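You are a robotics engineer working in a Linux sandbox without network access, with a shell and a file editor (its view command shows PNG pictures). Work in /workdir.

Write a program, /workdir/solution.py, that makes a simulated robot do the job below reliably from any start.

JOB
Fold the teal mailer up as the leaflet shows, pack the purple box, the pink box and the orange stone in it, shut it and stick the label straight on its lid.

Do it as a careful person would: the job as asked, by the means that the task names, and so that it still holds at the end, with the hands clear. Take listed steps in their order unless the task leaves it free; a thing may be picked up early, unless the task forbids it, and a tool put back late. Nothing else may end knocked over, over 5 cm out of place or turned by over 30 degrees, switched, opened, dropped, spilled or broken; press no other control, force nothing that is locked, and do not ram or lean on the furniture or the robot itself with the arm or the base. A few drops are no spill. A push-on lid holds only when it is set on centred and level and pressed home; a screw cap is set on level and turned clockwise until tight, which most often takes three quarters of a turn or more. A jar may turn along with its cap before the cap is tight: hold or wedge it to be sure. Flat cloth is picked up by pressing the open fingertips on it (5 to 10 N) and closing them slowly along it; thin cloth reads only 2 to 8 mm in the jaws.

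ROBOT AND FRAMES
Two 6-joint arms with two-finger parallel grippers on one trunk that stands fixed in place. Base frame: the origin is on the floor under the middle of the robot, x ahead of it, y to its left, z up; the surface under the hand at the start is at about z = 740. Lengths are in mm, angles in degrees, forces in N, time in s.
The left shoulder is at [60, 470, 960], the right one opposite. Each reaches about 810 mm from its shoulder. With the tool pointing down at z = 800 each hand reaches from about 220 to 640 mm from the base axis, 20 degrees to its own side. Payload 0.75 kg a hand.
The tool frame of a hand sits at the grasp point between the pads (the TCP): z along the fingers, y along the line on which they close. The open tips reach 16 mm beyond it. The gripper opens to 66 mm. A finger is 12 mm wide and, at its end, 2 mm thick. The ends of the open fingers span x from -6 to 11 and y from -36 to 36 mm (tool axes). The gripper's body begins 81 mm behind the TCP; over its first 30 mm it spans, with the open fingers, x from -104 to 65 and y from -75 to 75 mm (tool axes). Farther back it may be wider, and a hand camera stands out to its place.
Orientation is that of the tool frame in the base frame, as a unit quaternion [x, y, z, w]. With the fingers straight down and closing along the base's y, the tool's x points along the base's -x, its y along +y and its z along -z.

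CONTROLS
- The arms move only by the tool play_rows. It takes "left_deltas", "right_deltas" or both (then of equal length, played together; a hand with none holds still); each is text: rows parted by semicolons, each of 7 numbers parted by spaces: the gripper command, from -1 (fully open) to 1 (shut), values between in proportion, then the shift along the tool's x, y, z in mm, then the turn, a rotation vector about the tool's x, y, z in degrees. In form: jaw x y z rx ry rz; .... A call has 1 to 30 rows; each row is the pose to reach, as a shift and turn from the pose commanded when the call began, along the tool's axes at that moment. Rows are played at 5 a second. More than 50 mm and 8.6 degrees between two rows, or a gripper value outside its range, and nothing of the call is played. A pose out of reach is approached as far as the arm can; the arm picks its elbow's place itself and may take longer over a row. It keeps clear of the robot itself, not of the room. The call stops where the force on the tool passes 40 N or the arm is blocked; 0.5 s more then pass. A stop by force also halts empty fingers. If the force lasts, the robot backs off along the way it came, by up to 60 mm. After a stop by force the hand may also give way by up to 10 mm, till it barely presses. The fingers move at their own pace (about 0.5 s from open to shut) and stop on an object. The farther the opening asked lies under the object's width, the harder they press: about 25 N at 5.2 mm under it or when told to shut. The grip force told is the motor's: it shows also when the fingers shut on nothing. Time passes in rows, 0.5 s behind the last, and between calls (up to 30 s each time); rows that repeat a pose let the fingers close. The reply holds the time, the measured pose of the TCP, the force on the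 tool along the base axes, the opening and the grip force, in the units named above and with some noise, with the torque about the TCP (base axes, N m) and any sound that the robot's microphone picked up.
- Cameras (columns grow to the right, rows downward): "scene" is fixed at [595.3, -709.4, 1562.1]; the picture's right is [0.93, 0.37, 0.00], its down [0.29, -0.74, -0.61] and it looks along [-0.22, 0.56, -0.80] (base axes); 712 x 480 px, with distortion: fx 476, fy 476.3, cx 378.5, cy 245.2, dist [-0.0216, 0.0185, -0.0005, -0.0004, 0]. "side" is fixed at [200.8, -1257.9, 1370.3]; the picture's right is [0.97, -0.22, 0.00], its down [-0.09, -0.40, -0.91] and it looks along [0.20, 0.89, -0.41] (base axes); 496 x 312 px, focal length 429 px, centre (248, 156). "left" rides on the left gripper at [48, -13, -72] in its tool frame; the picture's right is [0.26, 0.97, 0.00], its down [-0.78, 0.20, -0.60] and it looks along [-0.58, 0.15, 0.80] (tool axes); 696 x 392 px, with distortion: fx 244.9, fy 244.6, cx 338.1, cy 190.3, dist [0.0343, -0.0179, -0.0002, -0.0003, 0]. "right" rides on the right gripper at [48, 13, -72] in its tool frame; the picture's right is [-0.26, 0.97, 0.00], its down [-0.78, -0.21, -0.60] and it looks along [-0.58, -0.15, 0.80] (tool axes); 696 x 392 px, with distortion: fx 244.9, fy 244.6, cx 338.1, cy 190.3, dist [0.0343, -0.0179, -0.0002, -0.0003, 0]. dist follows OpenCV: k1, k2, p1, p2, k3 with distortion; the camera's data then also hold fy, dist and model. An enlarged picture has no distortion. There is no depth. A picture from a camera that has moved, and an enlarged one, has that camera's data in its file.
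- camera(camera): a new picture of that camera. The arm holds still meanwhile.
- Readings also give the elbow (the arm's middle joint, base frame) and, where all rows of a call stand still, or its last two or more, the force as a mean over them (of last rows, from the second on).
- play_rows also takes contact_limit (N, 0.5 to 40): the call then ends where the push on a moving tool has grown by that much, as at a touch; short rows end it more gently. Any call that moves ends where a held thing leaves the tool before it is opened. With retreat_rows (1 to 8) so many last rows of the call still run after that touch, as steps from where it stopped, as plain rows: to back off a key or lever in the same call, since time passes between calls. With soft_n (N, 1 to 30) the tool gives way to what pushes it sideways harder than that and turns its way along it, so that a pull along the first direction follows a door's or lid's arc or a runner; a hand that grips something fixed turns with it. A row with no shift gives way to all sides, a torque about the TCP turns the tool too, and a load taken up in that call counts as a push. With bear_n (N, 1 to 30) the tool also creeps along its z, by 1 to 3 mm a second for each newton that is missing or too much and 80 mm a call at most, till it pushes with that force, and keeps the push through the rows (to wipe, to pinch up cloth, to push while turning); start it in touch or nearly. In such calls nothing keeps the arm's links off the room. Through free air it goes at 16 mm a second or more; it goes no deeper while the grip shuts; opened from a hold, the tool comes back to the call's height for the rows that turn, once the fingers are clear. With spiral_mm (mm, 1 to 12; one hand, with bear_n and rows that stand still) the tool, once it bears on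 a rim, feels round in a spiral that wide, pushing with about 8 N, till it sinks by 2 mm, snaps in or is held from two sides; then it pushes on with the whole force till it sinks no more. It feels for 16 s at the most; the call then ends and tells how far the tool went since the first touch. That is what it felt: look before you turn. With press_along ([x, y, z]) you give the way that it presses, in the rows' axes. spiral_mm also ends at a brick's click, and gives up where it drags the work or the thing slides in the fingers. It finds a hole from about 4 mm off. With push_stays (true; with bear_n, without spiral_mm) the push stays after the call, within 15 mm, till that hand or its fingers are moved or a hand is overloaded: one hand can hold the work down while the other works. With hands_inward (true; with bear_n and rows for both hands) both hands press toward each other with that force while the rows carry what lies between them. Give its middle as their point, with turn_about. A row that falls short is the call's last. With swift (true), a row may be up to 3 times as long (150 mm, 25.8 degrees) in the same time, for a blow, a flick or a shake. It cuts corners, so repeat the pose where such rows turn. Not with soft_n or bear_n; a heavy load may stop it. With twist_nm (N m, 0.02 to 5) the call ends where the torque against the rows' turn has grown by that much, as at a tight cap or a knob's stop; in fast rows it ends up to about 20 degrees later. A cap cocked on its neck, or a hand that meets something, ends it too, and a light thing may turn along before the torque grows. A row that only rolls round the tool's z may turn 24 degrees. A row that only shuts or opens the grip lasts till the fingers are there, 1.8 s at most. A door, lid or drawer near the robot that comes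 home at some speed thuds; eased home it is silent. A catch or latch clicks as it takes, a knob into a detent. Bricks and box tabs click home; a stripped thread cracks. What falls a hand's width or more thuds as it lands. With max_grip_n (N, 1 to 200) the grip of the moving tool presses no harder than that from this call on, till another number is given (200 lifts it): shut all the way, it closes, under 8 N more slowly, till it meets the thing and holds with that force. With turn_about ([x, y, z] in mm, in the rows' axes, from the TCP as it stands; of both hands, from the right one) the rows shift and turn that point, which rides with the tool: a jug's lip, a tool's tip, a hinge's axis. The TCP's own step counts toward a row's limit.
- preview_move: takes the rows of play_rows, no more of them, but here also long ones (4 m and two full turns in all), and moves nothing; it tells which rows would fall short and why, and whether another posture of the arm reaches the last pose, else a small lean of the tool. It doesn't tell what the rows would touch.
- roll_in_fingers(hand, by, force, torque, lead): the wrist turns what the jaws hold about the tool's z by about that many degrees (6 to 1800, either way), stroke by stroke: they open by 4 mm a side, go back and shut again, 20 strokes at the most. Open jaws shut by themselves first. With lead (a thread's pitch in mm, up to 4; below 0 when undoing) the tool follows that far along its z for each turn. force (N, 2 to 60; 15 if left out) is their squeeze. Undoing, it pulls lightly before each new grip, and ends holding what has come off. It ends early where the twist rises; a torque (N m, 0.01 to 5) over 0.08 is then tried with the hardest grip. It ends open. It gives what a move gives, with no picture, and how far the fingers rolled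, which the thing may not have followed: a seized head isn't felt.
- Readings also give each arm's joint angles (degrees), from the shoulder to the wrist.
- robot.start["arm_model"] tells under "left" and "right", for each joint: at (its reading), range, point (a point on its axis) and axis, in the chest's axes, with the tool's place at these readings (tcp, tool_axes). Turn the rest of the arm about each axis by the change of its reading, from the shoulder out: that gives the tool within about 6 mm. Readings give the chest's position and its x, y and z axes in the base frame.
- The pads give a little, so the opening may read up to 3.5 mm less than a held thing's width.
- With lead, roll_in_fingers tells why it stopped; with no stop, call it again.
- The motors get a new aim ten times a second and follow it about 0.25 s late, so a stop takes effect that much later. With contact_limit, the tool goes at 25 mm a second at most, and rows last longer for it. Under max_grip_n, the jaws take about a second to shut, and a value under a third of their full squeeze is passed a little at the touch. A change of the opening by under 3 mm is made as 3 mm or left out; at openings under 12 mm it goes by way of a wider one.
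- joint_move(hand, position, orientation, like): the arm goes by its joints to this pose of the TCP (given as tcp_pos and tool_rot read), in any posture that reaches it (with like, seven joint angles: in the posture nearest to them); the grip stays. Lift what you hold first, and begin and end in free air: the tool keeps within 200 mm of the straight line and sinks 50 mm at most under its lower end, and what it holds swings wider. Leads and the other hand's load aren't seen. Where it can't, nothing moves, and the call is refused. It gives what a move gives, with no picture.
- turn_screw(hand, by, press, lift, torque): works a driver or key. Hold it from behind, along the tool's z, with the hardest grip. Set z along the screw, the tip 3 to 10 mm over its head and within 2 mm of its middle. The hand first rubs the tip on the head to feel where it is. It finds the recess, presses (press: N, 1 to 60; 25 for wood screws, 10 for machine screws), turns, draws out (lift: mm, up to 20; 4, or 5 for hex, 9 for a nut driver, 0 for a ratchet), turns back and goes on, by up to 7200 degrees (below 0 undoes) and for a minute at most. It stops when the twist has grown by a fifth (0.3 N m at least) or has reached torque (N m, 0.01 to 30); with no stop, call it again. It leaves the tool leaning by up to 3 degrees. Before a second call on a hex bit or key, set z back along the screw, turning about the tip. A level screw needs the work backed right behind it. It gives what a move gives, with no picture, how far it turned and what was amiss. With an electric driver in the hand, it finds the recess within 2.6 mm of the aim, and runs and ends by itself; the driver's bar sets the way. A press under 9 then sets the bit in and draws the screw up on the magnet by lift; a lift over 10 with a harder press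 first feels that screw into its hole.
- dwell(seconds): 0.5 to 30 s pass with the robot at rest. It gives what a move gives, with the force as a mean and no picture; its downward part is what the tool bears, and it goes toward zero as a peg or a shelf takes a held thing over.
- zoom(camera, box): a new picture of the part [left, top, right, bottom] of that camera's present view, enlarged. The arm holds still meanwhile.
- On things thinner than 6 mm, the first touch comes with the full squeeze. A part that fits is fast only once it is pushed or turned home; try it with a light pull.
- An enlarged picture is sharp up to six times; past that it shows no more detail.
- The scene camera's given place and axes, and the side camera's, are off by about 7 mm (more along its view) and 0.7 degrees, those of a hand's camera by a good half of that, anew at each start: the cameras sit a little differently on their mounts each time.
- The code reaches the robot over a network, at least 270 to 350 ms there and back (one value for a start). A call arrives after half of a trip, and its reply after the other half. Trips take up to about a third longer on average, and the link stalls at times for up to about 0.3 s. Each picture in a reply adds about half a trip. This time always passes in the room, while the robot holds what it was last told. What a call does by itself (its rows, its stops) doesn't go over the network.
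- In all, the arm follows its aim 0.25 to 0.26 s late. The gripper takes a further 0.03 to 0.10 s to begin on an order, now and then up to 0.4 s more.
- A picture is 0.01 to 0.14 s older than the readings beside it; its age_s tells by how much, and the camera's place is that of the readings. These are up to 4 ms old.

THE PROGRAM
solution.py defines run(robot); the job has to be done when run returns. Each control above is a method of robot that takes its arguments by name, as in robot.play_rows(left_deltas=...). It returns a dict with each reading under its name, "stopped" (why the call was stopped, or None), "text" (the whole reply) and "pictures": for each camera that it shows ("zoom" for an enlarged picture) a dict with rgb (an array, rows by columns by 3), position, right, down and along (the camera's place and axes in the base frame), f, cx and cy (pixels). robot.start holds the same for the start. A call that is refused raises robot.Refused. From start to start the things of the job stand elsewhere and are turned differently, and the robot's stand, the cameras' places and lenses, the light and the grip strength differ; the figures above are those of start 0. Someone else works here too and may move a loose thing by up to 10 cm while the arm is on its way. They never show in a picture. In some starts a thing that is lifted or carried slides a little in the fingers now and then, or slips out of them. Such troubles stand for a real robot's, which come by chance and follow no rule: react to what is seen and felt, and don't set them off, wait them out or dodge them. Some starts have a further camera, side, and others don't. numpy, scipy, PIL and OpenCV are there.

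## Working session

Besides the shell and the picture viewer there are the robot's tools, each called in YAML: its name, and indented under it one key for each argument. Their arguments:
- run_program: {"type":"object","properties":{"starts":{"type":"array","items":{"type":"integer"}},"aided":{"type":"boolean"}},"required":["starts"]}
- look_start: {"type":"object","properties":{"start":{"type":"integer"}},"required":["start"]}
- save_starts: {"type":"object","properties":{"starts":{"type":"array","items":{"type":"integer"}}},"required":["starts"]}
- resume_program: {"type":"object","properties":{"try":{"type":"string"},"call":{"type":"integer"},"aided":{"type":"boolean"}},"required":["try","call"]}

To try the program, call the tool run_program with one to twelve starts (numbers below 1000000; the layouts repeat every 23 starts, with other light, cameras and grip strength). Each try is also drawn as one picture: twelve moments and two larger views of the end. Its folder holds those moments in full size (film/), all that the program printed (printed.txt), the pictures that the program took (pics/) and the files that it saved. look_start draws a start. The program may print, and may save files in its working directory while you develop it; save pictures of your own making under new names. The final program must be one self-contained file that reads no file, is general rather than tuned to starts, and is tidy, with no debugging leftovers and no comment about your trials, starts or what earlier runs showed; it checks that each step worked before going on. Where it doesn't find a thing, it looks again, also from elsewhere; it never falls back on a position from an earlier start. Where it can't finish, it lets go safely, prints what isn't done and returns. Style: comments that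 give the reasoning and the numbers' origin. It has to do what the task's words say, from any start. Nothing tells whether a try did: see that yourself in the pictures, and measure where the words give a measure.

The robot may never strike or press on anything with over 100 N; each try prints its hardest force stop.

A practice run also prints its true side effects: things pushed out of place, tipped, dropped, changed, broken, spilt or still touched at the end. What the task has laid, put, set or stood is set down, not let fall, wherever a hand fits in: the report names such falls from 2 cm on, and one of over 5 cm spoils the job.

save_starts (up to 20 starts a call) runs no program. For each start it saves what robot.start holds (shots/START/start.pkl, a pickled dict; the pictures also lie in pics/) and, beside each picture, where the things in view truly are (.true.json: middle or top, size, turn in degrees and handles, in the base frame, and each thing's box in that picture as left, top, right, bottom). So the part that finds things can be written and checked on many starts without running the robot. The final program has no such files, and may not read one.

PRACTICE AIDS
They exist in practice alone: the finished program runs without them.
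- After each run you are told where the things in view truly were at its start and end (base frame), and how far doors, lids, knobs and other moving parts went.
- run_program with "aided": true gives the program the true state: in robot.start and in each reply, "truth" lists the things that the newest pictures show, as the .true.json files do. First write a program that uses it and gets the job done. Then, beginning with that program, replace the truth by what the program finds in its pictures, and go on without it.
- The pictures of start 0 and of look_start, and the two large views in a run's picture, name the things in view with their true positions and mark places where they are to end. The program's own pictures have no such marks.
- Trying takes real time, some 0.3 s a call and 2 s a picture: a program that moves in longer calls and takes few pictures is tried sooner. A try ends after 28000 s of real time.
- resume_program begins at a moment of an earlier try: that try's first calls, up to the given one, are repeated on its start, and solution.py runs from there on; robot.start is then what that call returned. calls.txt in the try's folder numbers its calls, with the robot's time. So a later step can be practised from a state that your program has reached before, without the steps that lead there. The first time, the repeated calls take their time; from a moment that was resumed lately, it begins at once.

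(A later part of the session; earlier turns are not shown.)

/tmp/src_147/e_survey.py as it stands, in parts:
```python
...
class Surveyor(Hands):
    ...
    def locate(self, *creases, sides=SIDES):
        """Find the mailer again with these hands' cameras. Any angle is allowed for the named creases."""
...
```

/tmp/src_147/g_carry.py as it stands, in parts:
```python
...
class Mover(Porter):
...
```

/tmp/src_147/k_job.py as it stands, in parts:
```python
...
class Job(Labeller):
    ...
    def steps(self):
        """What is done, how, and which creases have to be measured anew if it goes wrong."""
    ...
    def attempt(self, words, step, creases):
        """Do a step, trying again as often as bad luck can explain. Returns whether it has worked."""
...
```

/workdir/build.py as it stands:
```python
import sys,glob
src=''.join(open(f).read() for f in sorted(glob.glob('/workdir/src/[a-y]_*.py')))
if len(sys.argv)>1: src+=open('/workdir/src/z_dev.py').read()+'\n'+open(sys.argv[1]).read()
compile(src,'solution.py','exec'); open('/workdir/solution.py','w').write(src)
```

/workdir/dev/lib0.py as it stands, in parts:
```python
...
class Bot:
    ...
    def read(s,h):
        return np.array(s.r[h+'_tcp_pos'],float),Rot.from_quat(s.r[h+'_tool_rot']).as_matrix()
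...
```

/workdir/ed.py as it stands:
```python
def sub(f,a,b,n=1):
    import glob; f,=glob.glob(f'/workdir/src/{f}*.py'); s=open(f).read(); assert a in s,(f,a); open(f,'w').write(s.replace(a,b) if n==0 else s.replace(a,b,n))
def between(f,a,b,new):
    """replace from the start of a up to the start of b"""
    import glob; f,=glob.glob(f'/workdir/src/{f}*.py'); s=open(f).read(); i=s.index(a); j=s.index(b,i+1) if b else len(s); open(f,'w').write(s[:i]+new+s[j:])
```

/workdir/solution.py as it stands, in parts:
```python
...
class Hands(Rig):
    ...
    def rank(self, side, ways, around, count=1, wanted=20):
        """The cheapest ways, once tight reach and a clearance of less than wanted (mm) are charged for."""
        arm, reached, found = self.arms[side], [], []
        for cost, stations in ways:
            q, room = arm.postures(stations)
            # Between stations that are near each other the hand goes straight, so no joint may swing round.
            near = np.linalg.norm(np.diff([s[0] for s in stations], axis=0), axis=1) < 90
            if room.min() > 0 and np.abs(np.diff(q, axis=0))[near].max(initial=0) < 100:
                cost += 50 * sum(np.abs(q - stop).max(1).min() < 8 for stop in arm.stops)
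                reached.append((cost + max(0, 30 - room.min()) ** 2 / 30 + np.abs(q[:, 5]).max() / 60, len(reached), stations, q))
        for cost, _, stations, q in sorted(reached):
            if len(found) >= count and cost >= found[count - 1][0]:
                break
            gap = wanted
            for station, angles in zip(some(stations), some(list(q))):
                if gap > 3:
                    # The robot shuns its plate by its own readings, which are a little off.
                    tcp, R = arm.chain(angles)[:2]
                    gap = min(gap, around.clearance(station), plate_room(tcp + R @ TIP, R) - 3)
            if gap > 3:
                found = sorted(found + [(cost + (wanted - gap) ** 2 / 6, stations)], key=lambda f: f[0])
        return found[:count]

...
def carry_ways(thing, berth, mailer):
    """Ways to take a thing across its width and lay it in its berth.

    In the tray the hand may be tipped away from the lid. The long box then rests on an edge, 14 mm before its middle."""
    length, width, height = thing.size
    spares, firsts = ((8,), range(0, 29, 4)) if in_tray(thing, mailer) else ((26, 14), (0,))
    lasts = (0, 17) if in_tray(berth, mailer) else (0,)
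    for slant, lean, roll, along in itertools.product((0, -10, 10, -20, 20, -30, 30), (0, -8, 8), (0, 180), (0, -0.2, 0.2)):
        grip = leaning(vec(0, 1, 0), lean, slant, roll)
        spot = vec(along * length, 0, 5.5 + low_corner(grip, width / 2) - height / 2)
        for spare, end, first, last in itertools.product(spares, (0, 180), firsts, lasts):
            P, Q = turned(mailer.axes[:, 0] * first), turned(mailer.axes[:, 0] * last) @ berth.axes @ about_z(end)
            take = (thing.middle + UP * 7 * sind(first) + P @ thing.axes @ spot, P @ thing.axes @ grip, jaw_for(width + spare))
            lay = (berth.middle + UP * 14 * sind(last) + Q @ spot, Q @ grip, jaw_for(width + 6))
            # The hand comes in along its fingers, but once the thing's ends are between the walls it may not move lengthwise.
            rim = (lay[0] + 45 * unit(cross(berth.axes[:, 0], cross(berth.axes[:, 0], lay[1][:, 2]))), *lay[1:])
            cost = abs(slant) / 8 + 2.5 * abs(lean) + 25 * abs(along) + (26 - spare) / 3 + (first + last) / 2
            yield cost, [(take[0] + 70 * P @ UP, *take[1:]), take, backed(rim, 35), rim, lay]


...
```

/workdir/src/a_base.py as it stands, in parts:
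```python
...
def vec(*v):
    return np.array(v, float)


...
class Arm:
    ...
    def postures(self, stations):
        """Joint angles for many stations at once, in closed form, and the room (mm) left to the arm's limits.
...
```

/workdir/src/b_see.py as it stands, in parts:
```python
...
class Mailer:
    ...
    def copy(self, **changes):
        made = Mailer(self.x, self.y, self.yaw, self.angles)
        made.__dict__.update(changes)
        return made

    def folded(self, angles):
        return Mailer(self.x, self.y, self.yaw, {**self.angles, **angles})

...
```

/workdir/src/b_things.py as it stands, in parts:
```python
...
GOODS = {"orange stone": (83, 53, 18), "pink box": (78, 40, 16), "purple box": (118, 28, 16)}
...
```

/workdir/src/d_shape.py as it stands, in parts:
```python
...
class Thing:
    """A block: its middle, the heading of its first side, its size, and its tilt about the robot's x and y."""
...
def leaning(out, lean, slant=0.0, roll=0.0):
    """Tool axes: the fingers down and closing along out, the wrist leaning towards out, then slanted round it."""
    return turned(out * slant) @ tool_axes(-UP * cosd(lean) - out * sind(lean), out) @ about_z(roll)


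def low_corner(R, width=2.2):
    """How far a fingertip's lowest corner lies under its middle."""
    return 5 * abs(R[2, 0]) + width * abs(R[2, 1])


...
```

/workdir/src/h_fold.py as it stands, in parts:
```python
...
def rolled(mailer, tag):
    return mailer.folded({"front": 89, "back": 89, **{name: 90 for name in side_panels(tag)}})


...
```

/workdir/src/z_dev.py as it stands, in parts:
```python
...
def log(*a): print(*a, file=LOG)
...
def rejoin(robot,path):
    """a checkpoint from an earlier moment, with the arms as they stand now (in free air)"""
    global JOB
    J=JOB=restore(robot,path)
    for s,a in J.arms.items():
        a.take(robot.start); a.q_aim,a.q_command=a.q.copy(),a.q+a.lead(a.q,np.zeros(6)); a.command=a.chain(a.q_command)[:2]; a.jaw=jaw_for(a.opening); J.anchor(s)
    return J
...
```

```bash
cd /workdir && cat > /tmp/e.py <<'E'
from ed import *
sub('f_','''    for slant, lean, roll, along in itertools.product((0, -10, 10, -20, 20, -30, 30), (0, -8, 8), (0, 180), (0, -0.2, 0.2)):
        grip = leaning(vec(0, 1, 0), lean, slant, roll)
        spot = vec(along * length, 0, 5.5 + low_corner(grip, width / 2) - height / 2)''','''    # One fingertip ends 3.5 mm above the table and the other at most 7, which is still under the round stone's widest part.
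    for slant, rise, roll, along in itertools.product((0, -10, 10, -20, 20, -30, 30), (0, -3.5, 3.5), (0, 180), (0, -0.2, 0.2)):
        grip = leaning(vec(0, 1, 0), np.degrees(rise / width), slant, roll)
        spot = vec(along * length, 0, 3.5 + low_corner(grip, width / 2) - height / 2)''')
sub('f_','2.5 * abs(lean) + 25 * abs(along)','5 * abs(rise) + 25 * abs(along)')
E
PYTHONPATH=. python3 /tmp/e.py; cat dryall.sh drysum.py; ls d | head -5; mkdir -p d_old; cp d/* d_old/; python3 drysum.py | cut -c1-200 | tail -30
```

```text
#!/bin/bash
mkdir -p /workdir/d; cd /workdir; printf '%s\n' "$@" | xargs -P2 -I{} sh -c 'OMP_NUM_THREADS=1 OPENBLAS_NUM_THREADS=1 python3 dry.py {} > d/{}.txt 2>&1'
import sys,re
for L in sys.argv[1:]:
    t=open(f'/workdir/d/{L}.txt').read().split('\n'); out=[]
    for l in t:
        w=l.split()
        if not w: continue
        if w[0]=='STEP': k=w[1]; cpu=w[-1]
        elif w[0]=='END': out.append('END '+cpu)
        elif len(w)>1 and w[1]=='carry': out.append(f'[{k}]'+w[4])
        elif len(w)>1 and w[1]=='hold': out.append(w[2][0].upper())
        elif len(w)>1 and w[1]=='shift' and int(k)<12: out.append(w[2]+'>'+l.split('->')[1].replace(' ','').replace('.',',',1).replace('.',''))
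        elif len(w)>1 and w[1]=='shove': out.append('shove-'+w[2])
        elif len(w)>1 and w[1]=='plan':
            c=re.sub('[lr]$','',w[-1])
            if k=='1' and w[2]=='lift': out.append(''.join(x[0] for x in w[4:-1])+':'+c)
            elif c=='inf' or float(c)>{'10':80,'11':215,'15':160}.get(k,45): out.append(f'!{k}:{c}')
        elif w[0]=='TROUBLE' or 'Error' in l: out.append(f'\n    [{k}] '+l.strip()[:200])
    print(L,' '.join(out))
0.txt
1.txt
10.txt
11.txt
12.txt
```

```bash
cd /workdir && cat > x.py <<'E'
def run(robot):
    J=rejoin(robot,'156_start102/ck_10.pkl'); J.n=457
    J.mailer=rolled(J.mailer.copy(x=400,y=125,yaw=-104),'R').folded({'outer L':30})
    J.things['orange stone']=Thing((393,-462,749),0,GOODS['orange stone'])
    for k,step in list(enumerate(J.steps()))[10:15]:
        if k==10: J.locate(*step[2])
        log('STEP',k,J.n)
        if not J.attempt(*step): break
E
python3 build.py x.py; (timeout 3000 ./dryall.sh $(seq 0 22) >/dev/null 2>&1 &) ; sleep 1; echo ok
```

```text
ok
```

resume_program:
  try: "155_start102"
  call: 457
  aided: true

```text
start 102: the program ran to its end; ended at 1756 s after 152 calls; force stops 0; side effects: none; picture: runs/157_start102/film.png
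truly, at the start (base frame, mm): teal mailer middle [344.0, -70.0, 741.0], turned -93.0 degrees; purple box middle [391.0, 240.0, 748.0], turned 153.0 degrees; teal mailer inside top [348.0, -70.0, 743.0], turned -93.0 degrees; pink box middle [262.0, -416.0, 748.0], turned 25.0 degrees; orange stone middle [324.0, -319.0, 749.0], turned -69.0 degrees; label middle [447.0, -293.0, 815.0], turned -100.0 degrees; teal mailer front wall middle [263.0, -65.0, 741.0], turned to -0.0 degrees (shut 90.0, open 0.0); teal mailer left front ear middle [270.0, 47.0, 741.0], turned to -0.0 degrees (shut 90.0, open 0.0); teal mailer left outer wall middle [351.0, 52.0, 741.0], turned to -0.0 degrees (shut 90.0, open 0.0); teal mailer left wall top middle [353.0, 85.0, 741.0], turned to 0.0 degrees (shut 90.0, open 0.0); teal mailer back wall middle [425.0, -75.0, 741.0], turned to -0.0 degrees (shut 90.0, open 0.0); teal mailer left inner wall middle [355.0, 116.0, 741.0], turned to 0.0 degrees (shut 90.0, open 0.0); teal mailer left back ear middle [430.0, 38.0, 741.0], turned to 0.0 degrees (shut 90.0, open 0.0); teal mailer right front ear middle [257.0, -178.0, 741.0], turned to -0.0 degrees (shut 90.0, open 0.0); teal mailer right outer wall middle [337.0, -192.0, 741.0], turned to -0.0 degrees (shut 90.0, open 0.0); teal mailer right wall top middle [335.0, -225.0, 741.0], turned to 0.0 degrees (shut 90.0, open 0.0)
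truly, at the end (base frame, mm): teal mailer middle [383.0, 28.0, 741.0], turned -91.0 degrees; purple box middle [391.0, 24.0, 751.0], turned 89.0 degrees; teal mailer inside top [387.0, 28.0, 743.0], turned -91.0 degrees; pink box middle [391.0, -9.0, 767.0], turned 177.0 degrees; orange stone middle [391.0, 56.0, 768.0], turned -91.0 degrees; label middle [447.0, -293.0, 815.0], turned -100.0 degrees; teal mailer tuck flap middle [441.0, 27.0, 927.0], turned to 0.2 degrees (shut 90.0, open 0.0); teal mailer left lid wing middle [440.0, 130.0, 851.0], turned to 1.3 degrees (shut 90.0, open 0.0); teal mailer lid middle [438.0, 27.0, 850.0], turned to -1.5 degrees (shut 90.0, open 0.0); teal mailer left wall top middle [385.0, 118.0, 799.0], turned to 91.8 degrees (shut 90.0, open 0.0); teal mailer left front ear middle [355.0, 119.0, 769.0], turned to 89.4 degrees (shut 90.0, open 0.0); teal mailer left inner wall middle [385.0, 114.0, 771.0], turned to 87.5 degrees (shut 90.0, open 0.0); teal mailer left outer wall middle [385.0, 121.0, 771.0], turned to 89.5 degrees (shut 90.0, open 0.0); teal mailer front wall middle [330.0, 29.0, 770.0], turned to 89.2 degrees (shut 90.0, open 0.0); teal mailer left back ear middle [415.0, 117.0, 769.0], turned to 89.4 degrees (shut 90.0, open 0.0); teal mailer back wall middle [436.0, 27.0, 771.0], turned to 89.2 degrees (shut 90.0, open 0.0)
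truly, parts that move: teal mailer front wall turns from 90 (shut) to 0 (open) degrees: -0 at the start, -0 to 134.6 on the way, 89.2 at the end; teal mailer left front ear turns from 90 (shut) to 0 (open) degrees: -0 at the start, -1.1 to 172 on the way, 89.4 at the end; teal mailer left outer wall turns from 90 (shut) to 0 (open) degrees: -0 at the start, -0 to 90.4 on the way, 89.5 at the end; teal mailer left wall top turns from 90 (shut) to 0 (open) degrees: 0 at the start, -1.3 to 98.7 on the way, 91.8 at the end; teal mailer back wall turns from 90 (shut) to 0 (open) degrees: -0 at the start, -0.1 to 92.6 on the way, 89.2 at the end; teal mailer left inner wall turns from 90 (shut) to 0 (open) degrees: 0 at the start, -1.1 to 104.9 on the way, 87.5 at the end; teal mailer left back ear turns from 90 (shut) to 0 (open) degrees: 0 at the start, 0 to 169.4 on the way, 89.4 at the end; teal mailer right front ear turns from 90 (shut) to 0 (open) degrees: -0 at the start, -1.1 to 165.5 on the way, 89.4 at the end
While packing the pink box: the pink box is not in the jaws.
```

```bash
cd /workdir && cat runs/157_start102/log.txt | cut -c1-200; ls -la d/*.txt | awk '{print $8,$9}' | tr '\n' ' '
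```

```text
    461 loc (398,128,-105) d3 e(-2.7,-1.1,0.1) 643:0.82 641:0.83 fr89/88 ba87 beL88/88 oL27/29 beR90/89 oR88/90 tR90/86 iR90/94
STEP 10 461
    463 loc (397,129,-105) d2 e(-4.1,-0.4,0.2) 255:0.69 231:0.77 fr81/88 tR90/86
    469 loc (395,127,-105) d2 e(-3.5,-1.1,0.0) 260:0.67 248:0.78 fr81/88 tR90/95 iR90/86
    475 loc (394,128,-105) d2 e(-4.9,0.1,0.4) 253:0.66 239:0.78 fr81/88 iR90/86
    481 carry (394,128,-105) -> (380,30,-90)
    486 hold left [90. -9. 37.] 8.6
    492 loc (379,29,-90) d2 e(-3.7,-1.4,-0.2) 756:0.90 fr89/88 iR90/86
    492 plan roll the last side inf 21
    500 loc (381,26,-91) d3 e(-2.3,-3.9,-0.6) 385:0.93 
  ! 508 None click, click 
    512 loc (381,25,-91) d1 e(-1.1,-2.3,-0.6) 323:0.82 oL90/90 tL90/80 iL90/100 tR90/94
    522 loc (381,26,-91) d1 e(-1.4,-2.3,0.5) 663:0.82 664:0.84 
STEP 11 522
    522 plan pack the box 163
STEP 12 522
    525 rec purple box 2 (array([-1.5, -1.1,  0. ]), np.float64(0.0))
    525 shift purple box [616. 285.] -> [385.  23.]
    527 rec purple box 1 (array([-1.4, -0.3,  0. ]), np.float64(0.0))
    540 loc (381,26,-91) d1 e(-1.9,-2.4,-0.3) 647:0.78 
    543 rec purple box 4 (array([-1.8, -1.4,  0. ]), np.float64(0.0))
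    543 lies purple box true [ 4.  7. 11.] seen [ 3.  7. 11.]
STEP 13 543
    546 rec pink box 4 (array([-2., -4.,  0.]), np.float64(1.0))
    546 shift pink box [ 260. -420.] -> [385. -12.]
    548 rec pink box 2 (array([-2.1, -3.4,  0. ]), np.float64(0.0))
  TROUBLE 553 the pink box is not in the jaws ['pack', 'shift']
    560 loc (381,26,-91) d0 e(-1.7,-2.1,-0.4) 654:0.80 
    563 rec pink box 78 (array([-2. , -3.4,  0. ]), np.float64(-0.5))
    563 shift pink box [ 292. -349.] -> [385. -11.]
    565 rec pink box 2 (array([-2.1, -2.8,  0. ]), np.float64(0.5))
    574 slid pink box 1.3 slant 10 o 39.1
    581 loc (381,25,-91) d0 e(-1.6,-2.6,-0.3) 576:0.76 
    584 rec pink box 3 (array([-4.3, -2.1,  0. ]), np.float64(0.0))
    584 lies pink box true [37.  9. 27.] seen [36.  6. 27.]
STEP 14 584
    586 rec orange stone 94 (array([-2. , -3.9,  0. ]), np.float64(0.0))
    586 shift orange stone [ 391. -466.] -> [387.  53.]
    588 rec orange stone 2 (array([-3.3, -5.2,  0. ]), np.float64(0.0))
    597 slid orange stone -0.6 slant 30 o 52.3
    604 loc (382,26,-91) d0 e(-1.4,-2.4,0.0) 451:0.72 
    607 rec orange stone 4 (array([-1.9, -0.7,  0. ]), np.float64(-1.0))
    607 lies orange stone true [-28.   8.  28.] seen [-30.   7.  28.]
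01:33 d/0.txt 01:32 d/1.txt 01:34 d/10.txt 01:34 d/11.txt 01:35 d/12.txt 01:35 d/13.txt 01:35 d/14.txt 01:35 d/15.txt 01:35 d/16.txt 01:35 d/17.txt 01:36 d/18.txt 01:37 d/19.txt 01:32 d/2.txt 01:36 d/20.txt 01:36 d/21.txt 01:37 d/22.txt 01:32 d/3.txt 01:33 d/4.txt 01:34 d/5.txt 01:33 d/6.txt 01:33 d/7.txt 01:34 d/8.txt 01:34 d/9.txt 
```

```bash
cd /workdir && for L in $(seq 0 22); do echo -n "$L: new "; grep -h "plan pack\|TROUBLE\|Error\|^END" d/$L.txt | sed 's/ *[0-9]* plan pack the box//' | tr '\n' ' '; echo -n " | old "; grep -h "plan pack\|TROUBLE\|Error\|^END" d_old/$L.txt | sed 's/ *[0-9]* plan pack the box//'| tr '\n' ' '; echo " shifts $(grep -c shift d/$L.txt)/$(grep -c shift d_old/$L.txt)"; done | cut -c1-200
```

```text
0: new  inf 171   TROUBLE 270 'NoneType' object has no attribute 'p' ['pack', 'shift', 'slid']  | old   TROUBLE 92 the left hand cannot reach [371. 167. 862.] ['crease', 'sweep', 'go', 'joint_path']  
1: new   TROUBLE 64 'NoneType' object has no attribute 'p' ['crease', 'clear', 'put_aside', 'shift_to_best', 'shift', 'slid']  | old END 5 @86  shifts 2/1
2: new   TROUBLE 45 'NoneType' object has no attribute 'p' ['crease', 'staged', 'carry', 'clear', 'put_aside', 'shift_to_best', 'shift', 'slid']  | old  inf 160   TROUBLE 385 'NoneType' object has no 
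3: new   TROUBLE 65 'NoneType' object has no attribute 'p' ['crease', 'staged', 'carry', 'clear', 'put_aside', 'shift_to_best', 'shift', 'slid']  | old END 2 @37  shifts 2/0
4: new   TROUBLE 64 'NoneType' object has no attribute 'p' ['crease', 'staged', 'carry', 'clear', 'put_aside', 'shift_to_best', 'shift', 'slid']  | old END 2 @36  shifts 2/0
5: new  inf 163   TROUBLE 275 'NoneType' object has no attribute 'p' ['pack', 'shift', 'slid']  | old  211 158   TROUBLE 369 'NoneType' object has no attribute 'p' ['lay_label', 'see_label', 'fit_mail
6: new   TROUBLE 45 'NoneType' object has no attribute 'p' ['crease', 'staged', 'carry', 'clear', 'put_aside', 'shift_to_best', 'shift', 'slid']  | old END 5 @114  shifts 2/2
7: new   TROUBLE 64 'NoneType' object has no attribute 'p' ['crease', 'staged', 'carry', 'clear', 'put_aside', 'shift_to_best', 'shift', 'slid']  | old END 5 @108  shifts 2/2
8: new   TROUBLE 179 'NoneType' object has no attribute 'p' ['fetch', 'put_aside', 'shift_to_best', 'shift', 'slid']  | old END 5 @96  shifts 3/1
9: new   TROUBLE 151 'NoneType' object has no attribute 'p' ['crease', 'clear', 'put_aside', 'shift_to_best', 'shift', 'slid']  | old END 5 @99  shifts 3/1
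10: new   TROUBLE 48 'NoneType' object has no attribute 'p' ['crease', 'staged', 'carry', 'clear', 'put_aside', 'shift_to_best', 'shift', 'slid']  | old END 5 @121  shifts 2/2
11: new   TROUBLE 150 'NoneType' object has no attribute 'p' ['crease', 'clear', 'put_aside', 'shift_to_best', 'shift', 'slid']  | old END 5 @74  shifts 3/0
12: new  inf 161   TROUBLE 275 'NoneType' object has no attribute 'p' ['pack', 'shift', 'slid']  | old END 5 @97  shifts 4/1
13: new   TROUBLE 65 'NoneType' object has no attribute 'p' ['crease', 'clear', 'put_aside', 'shift_to_best', 'shift', 'slid']  | old END 5 @86  shifts 2/1
14: new   TROUBLE 33 'NoneType' object has no attribute 'p' ['make_handle', 'crease', 'clear', 'put_aside', 'shift_to_best', 'shift', 'slid']  | old END 5 @107  shifts 2/2
15: new  197   TROUBLE 270 'NoneType' object has no attribute 'p' ['pack', 'shift', 'slid']  | old END 5 @107  shifts 5/2
16: new   TROUBLE 45 'NoneType' object has no attribute 'p' ['crease', 'staged', 'carry', 'clear', 'put_aside', 'shift_to_best', 'shift', 'slid']  | old END 5 @106  shifts 2/1
17: new   TROUBLE 45 'NoneType' object has no attribute 'p' ['crease', 'staged', 'carry', 'clear', 'put_aside', 'shift_to_best', 'shift', 'slid']  | old END 5 @126  shifts 2/3
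18: new  187   TROUBLE 253 'NoneType' object has no attribute 'p' ['pack', 'shift', 'slid']  | old END 5 @97  shifts 3/1
19: new  inf 162   TROUBLE 273 'NoneType' object has no attribute 'p' ['pack', 'shift', 'slid']  | old END 5 @95  shifts 3/0
20: new   TROUBLE 56 'NoneType' object has no attribute 'p' ['crease', 'staged', 'carry', 'clear', 'put_aside', 'shift_to_best', 'shift', 'slid']  | old END 5 @125  shifts 3/2
21: new  167   TROUBLE 279 'NoneType' object has no attribute 'p' ['pack', 'shift', 'slid']  | old END 5 @106  shifts 4/1
22: new   TROUBLE 175 'NoneType' object has no attribute 'p' ['fetch', 'put_aside', 'shift_to_best', 'shift', 'slid']  | old END 5 @99  shifts 3/1
```

```bash
cd /workdir && cat dry.py | tail -25 | cut -c1-220
```

```text
    self.n=getattr(self,'n',0)+1; self.clicks=2; self.reply=dict(START,stopped=None,text=''); return self.reply
Rig.call=call
_send=Rig.send
def send(self,a,rows,options):
    _send(self,a,rows,options); a.q=a.q_aim.copy(); a.way=np.zeros(6); a.tcp,a.tcp_axes=a.chain(a.q)[:2]
    names=[f.name for f in traceback.extract_stack()]
    a.opening=max(33*(1-a.jaw),20 if 'shift' in names else 9 if 'roll' in names else 2.4)
Rig.send=send
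Surveyor.look=lambda self,c: None
Surveyor.locate=lambda self,*c,sides=SIDES: [self.peer(s,self.mailer.at(0,30,30),340,45) for s in sides]
Porter.recognise=lambda *a: 0
fit_mailer=lambda m,v,*a: (m,[(None,None)],dict(good=999,share=1))
find_label=lambda *a: (JOB.things['label'],1)
find_stuck_label=lambda v,m: (Thing(m.at(STUCK_AT,0,LID+1),m.yaw,(100,92,1)),1)
def survey(J):
    t=T[L]; m=t['teal mailer']; J.mailer=Mailer(*m['centre'][:2],m['yaw']); mid,near,far=ROOMS[L]; J.table=(vec(*near),vec(800,far))
    J.things={n:Thing(t[n]['centre'],t[n]['yaw']+90*('stone' in n),s) for n,s in GOODS.items()}
    l=J.things['label']=Thing((*t['label']['centre'][:2],FEED-3),t['label']['yaw'],(*LABEL,8)); J.things['feeder']=feeder_of(l)
    foot=vec(mid[0]-88,mid[1],TABLE); lf=Thing((*mid,872),-90,(426,200,265))
    lf.solid=Solid([[foot+lf.axes@vec(*c,z) for c in oblong(213,y,188)] for y,z in ((-12,0),(122,268))]); J.things['leaflet']=lf
    J.overlook(480)
Surveyor.survey=survey
for L in map(int,sys.argv[1:]):
    print('LAYOUT',L); dev(Fake(),most=1,until=int(os.environ.get('UNTIL',99)))
shutil.rmtree(D)
```

```bash
cd /workdir && sed -i 's/^Porter.recognise=lambda \*a: 0/Porter.recognise=lambda *a: 0; Porter.slid=lambda *a: np.zeros(3); Closer.examine=lambda *a: None/; s/find_stuck_label=lambda v,m: .*/Labeller.see_label=lambda s,side: (s.mailer.at(*STUCK),np.zeros(3),0.0)/' dry.py && timeout 570 ./dryall.sh $(seq 0 11); python3 drysum.py $(seq 0 11) | cut -c1-260
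```

```text
0 purple>[638,279] [4](430,90,-90) L [11](380,0,-90) R END cpu=65
1 !4:46 orange>[423,-412] [5](380,150,-102) purple>[598,363] L [10](380,90,-90) L [11](380,30,-90) R END cpu=67
2 [3](355,150,-102) pink>[425,-427] purple>[575,423] L [4](430,150,-90) L !6:48 [10](380,90,-90) L [11](380,0,-90) R END cpu=80
3 [4](430,30,-90) orange>[342,-340] L !4:50 purple>[617,335] pink>[392,-465] [10](380,90,-90) L [11](380,0,-90) R END cpu=80
4 [4](405,60,-102) orange>[417,-536] purple>[642,289] L !4:62 shove-pink shove-pink pink>[267,-286] [11](380,0,-90) R END cpu=90
5 [2](380,30,-90) L R [4](430,60,-90) L [11](380,0,-90) R END cpu=68
6 [3](355,120,-90) orange>[575,-362] pink>[325,-337] L [4](405,180,-78) L [6](380,150,-90) L purple>[525,413] [10](405,60,-90) L [11](380,0,-90) R END cpu=89
7 [4](430,150,-90) orange>[425,-437] purple>[625,388] L !6:48 [10](380,90,-90) L [11](380,0,-90) R END cpu=69
8 [4](430,180,-90) purple>[619,409] L [6](380,150,-102) L orange>[519,-366] [10](380,120,-90) L [11](380,30,-90) R END cpu=106
9 [4](430,150,-90) purple>[694,421] L !6:48 orange>[294,-404] [10](380,60,-90) L [11](380,0,-90) R END cpu=79
10 [3](380,60,-90) orange>[392,-460] purple>[617,290] L [4](430,60,-90) L [8](380,90,-102) L [11](380,0,-90) R END cpu=80
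11 [5](380,90,-90) purple>[521,410] L pink>[546,-340] [11](380,0,-90) R END cpu=86
```

```bash
cd /workdir && timeout 570 ./dryall.sh $(seq 12 22); python3 drysum.py $(seq 12 22) | cut -c1-260
```

```text
12 [4](430,30,-90) purple>[607,290] L !4:50 [10](405,60,-90) R [11](380,0,-90) R END cpu=68
13 !3:50 !4:68 orange>[336,-350] [5](380,150,-102) purple>[561,375] L [10](380,90,-90) L [11](380,30,-90) R END cpu=81
14 orange>[400,-390] [4](430,150,-90) purple>[350,460] L !6:48 purple>[300,435] [10](380,120,-90) L [11](380,0,-90) R END cpu=78
15 purple>[369,390] [4](430,150,-90) purple>[619,390] L !6:48 [10](380,60,-90) L END cpu=46
16 [3](355,60,-90) pink>[363,-320] L [4](405,60,-78) L !4:48 !6:55 orange>[413,-395] [11](380,0,-90) L END cpu=85
17 [3](355,210,-102) orange>[460,-335] purple>[585,390] L [4](405,210,-78) purple>[585,465] L !5:66 [6](355,180,-102) L !7:51 [10](380,120,-90) L [11](355,30,-90) R END cpu=131
18 [4](430,0,-90) L !4:47 [10](380,30,-102) R 
    [20] TROUBLE 345 the right hand cannot reach [ 403. -513.  922.] ['lay_label', 'go', 'joint_path']
19 [3](355,120,-102) L [4](430,150,-102) L !4:52 [10](380,120,-90) L [11](355,30,-90) R END cpu=151
20 purple>[411,404] [2](380,60,-90) pink>[361,-421] L R [4](430,150,-90) L !6:48 purple>[611,404] [10](380,90,-90) L [11](380,0,-90) R END cpu=95
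21 [3](380,30,-90) purple>[600,293] L [4](430,30,-90) L !4:50 [8](380,30,-90) R END cpu=50
22 [4](430,90,-90) purple>[625,303] L shove-pink pink>[275,-522] [11](380,0,-90) R END cpu=71
```

```bash
cd /workdir && cat > t64.py <<'E'
import sys,re
src=open('dry.py').read().replace("for L in map(int,sys.argv[1:]):","""_st=Mover.staged
def st(J,plan,purpose,*a):
    r=_st(J,plan,purpose,*a)
    if 'label' in purpose:
        q,room=J.arms[r[0]].postures(r[1]); print(np.c_[q,room].round()); print(np.array([s[0] for s in r[1]]).round()); print(J.arms[r[0]].limits.T)
    return r
Mover.staged=st
for L in map(int,sys.argv[1:]):""")
exec(src)
E
python3 t64.py 18 | tail -24 | cut -c1-200
```

```text
    304 plan fold the flap 13r
STEP 19 @318 shutting the lid t=0 cpu=41
    318 plan shut the lid 23r
STEP 20 @338 laying the label on the lid t=0 cpu=42
    341 label [0. 0. 0.] None
    341 plan bring the label 23r
[[ -23.   -6.  152.   93.   25.  163.   27.]
 [ -21.    7.  147.  112.   26.  144.   47.]
 [ -21.    3.  149.  107.   25.  150.   45.]
 [ -21.  -15.  142.   57.   29. -156.   48.]
 [  72.   23.   92.  -48.   53.   15.  128.]
 [  72.   32.   97.  -58.   45.   29.  104.]
 [  75.   27.   99.  -55.   48.   28.  114.]]
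[[ 382. -510.  855.]
 [ 411. -514.  821.]
 [ 403. -513.  832.]
 [ 403. -513.  922.]
 [ 338.  -23.  924.]
 [ 338.  -23.  834.]
 [ 312.  -28.  863.]]
[[-172. -101.    5. -172. -102. -172.]
 [ 172.   67.  175.  172.  123.  172.]]
While laying the label on the lid: the right hand cannot reach [ 403. -513.  922.].
  TROUBLE 345 the right hand cannot reach [ 403. -513.  922.] ['lay_label', 'go', 'joint_path']
```

```bash
cd /workdir && cat > /tmp/e.py <<'E'
from ed import *
sub('d_','axis=1) < 90\n','axis=1) < 95\n')
E
PYTHONPATH=. python3 /tmp/e.py; python3 t64.py 18 | tail -24 | cut -c1-200 | grep -A7 "plan bring\|END\|TROUB"; python3 build.py && cp solution.py cand_158.py; python3 -m pyflakes solution.py 2>&1 | head
```

```text
    341 plan bring the label 24r
[[ -22.   -3.  143.   58.   26.   21.   48.]
 [ -20.    8.  140.   75.   22.    3.   36.]
 [ -21.    3.  141.   66.   24.   13.   41.]
 [ -21.  -11.  134.   37.   37.   46.   82.]
 [  72.   22.   94.  -48.   52. -165.   22.]
 [  72.   32.   98.  -58.   44. -150.   66.]
 [  75.   26.  100.  -55.   48. -151.   62.]]
--
END 22 @396
python3.13: No module named pyflakes
```

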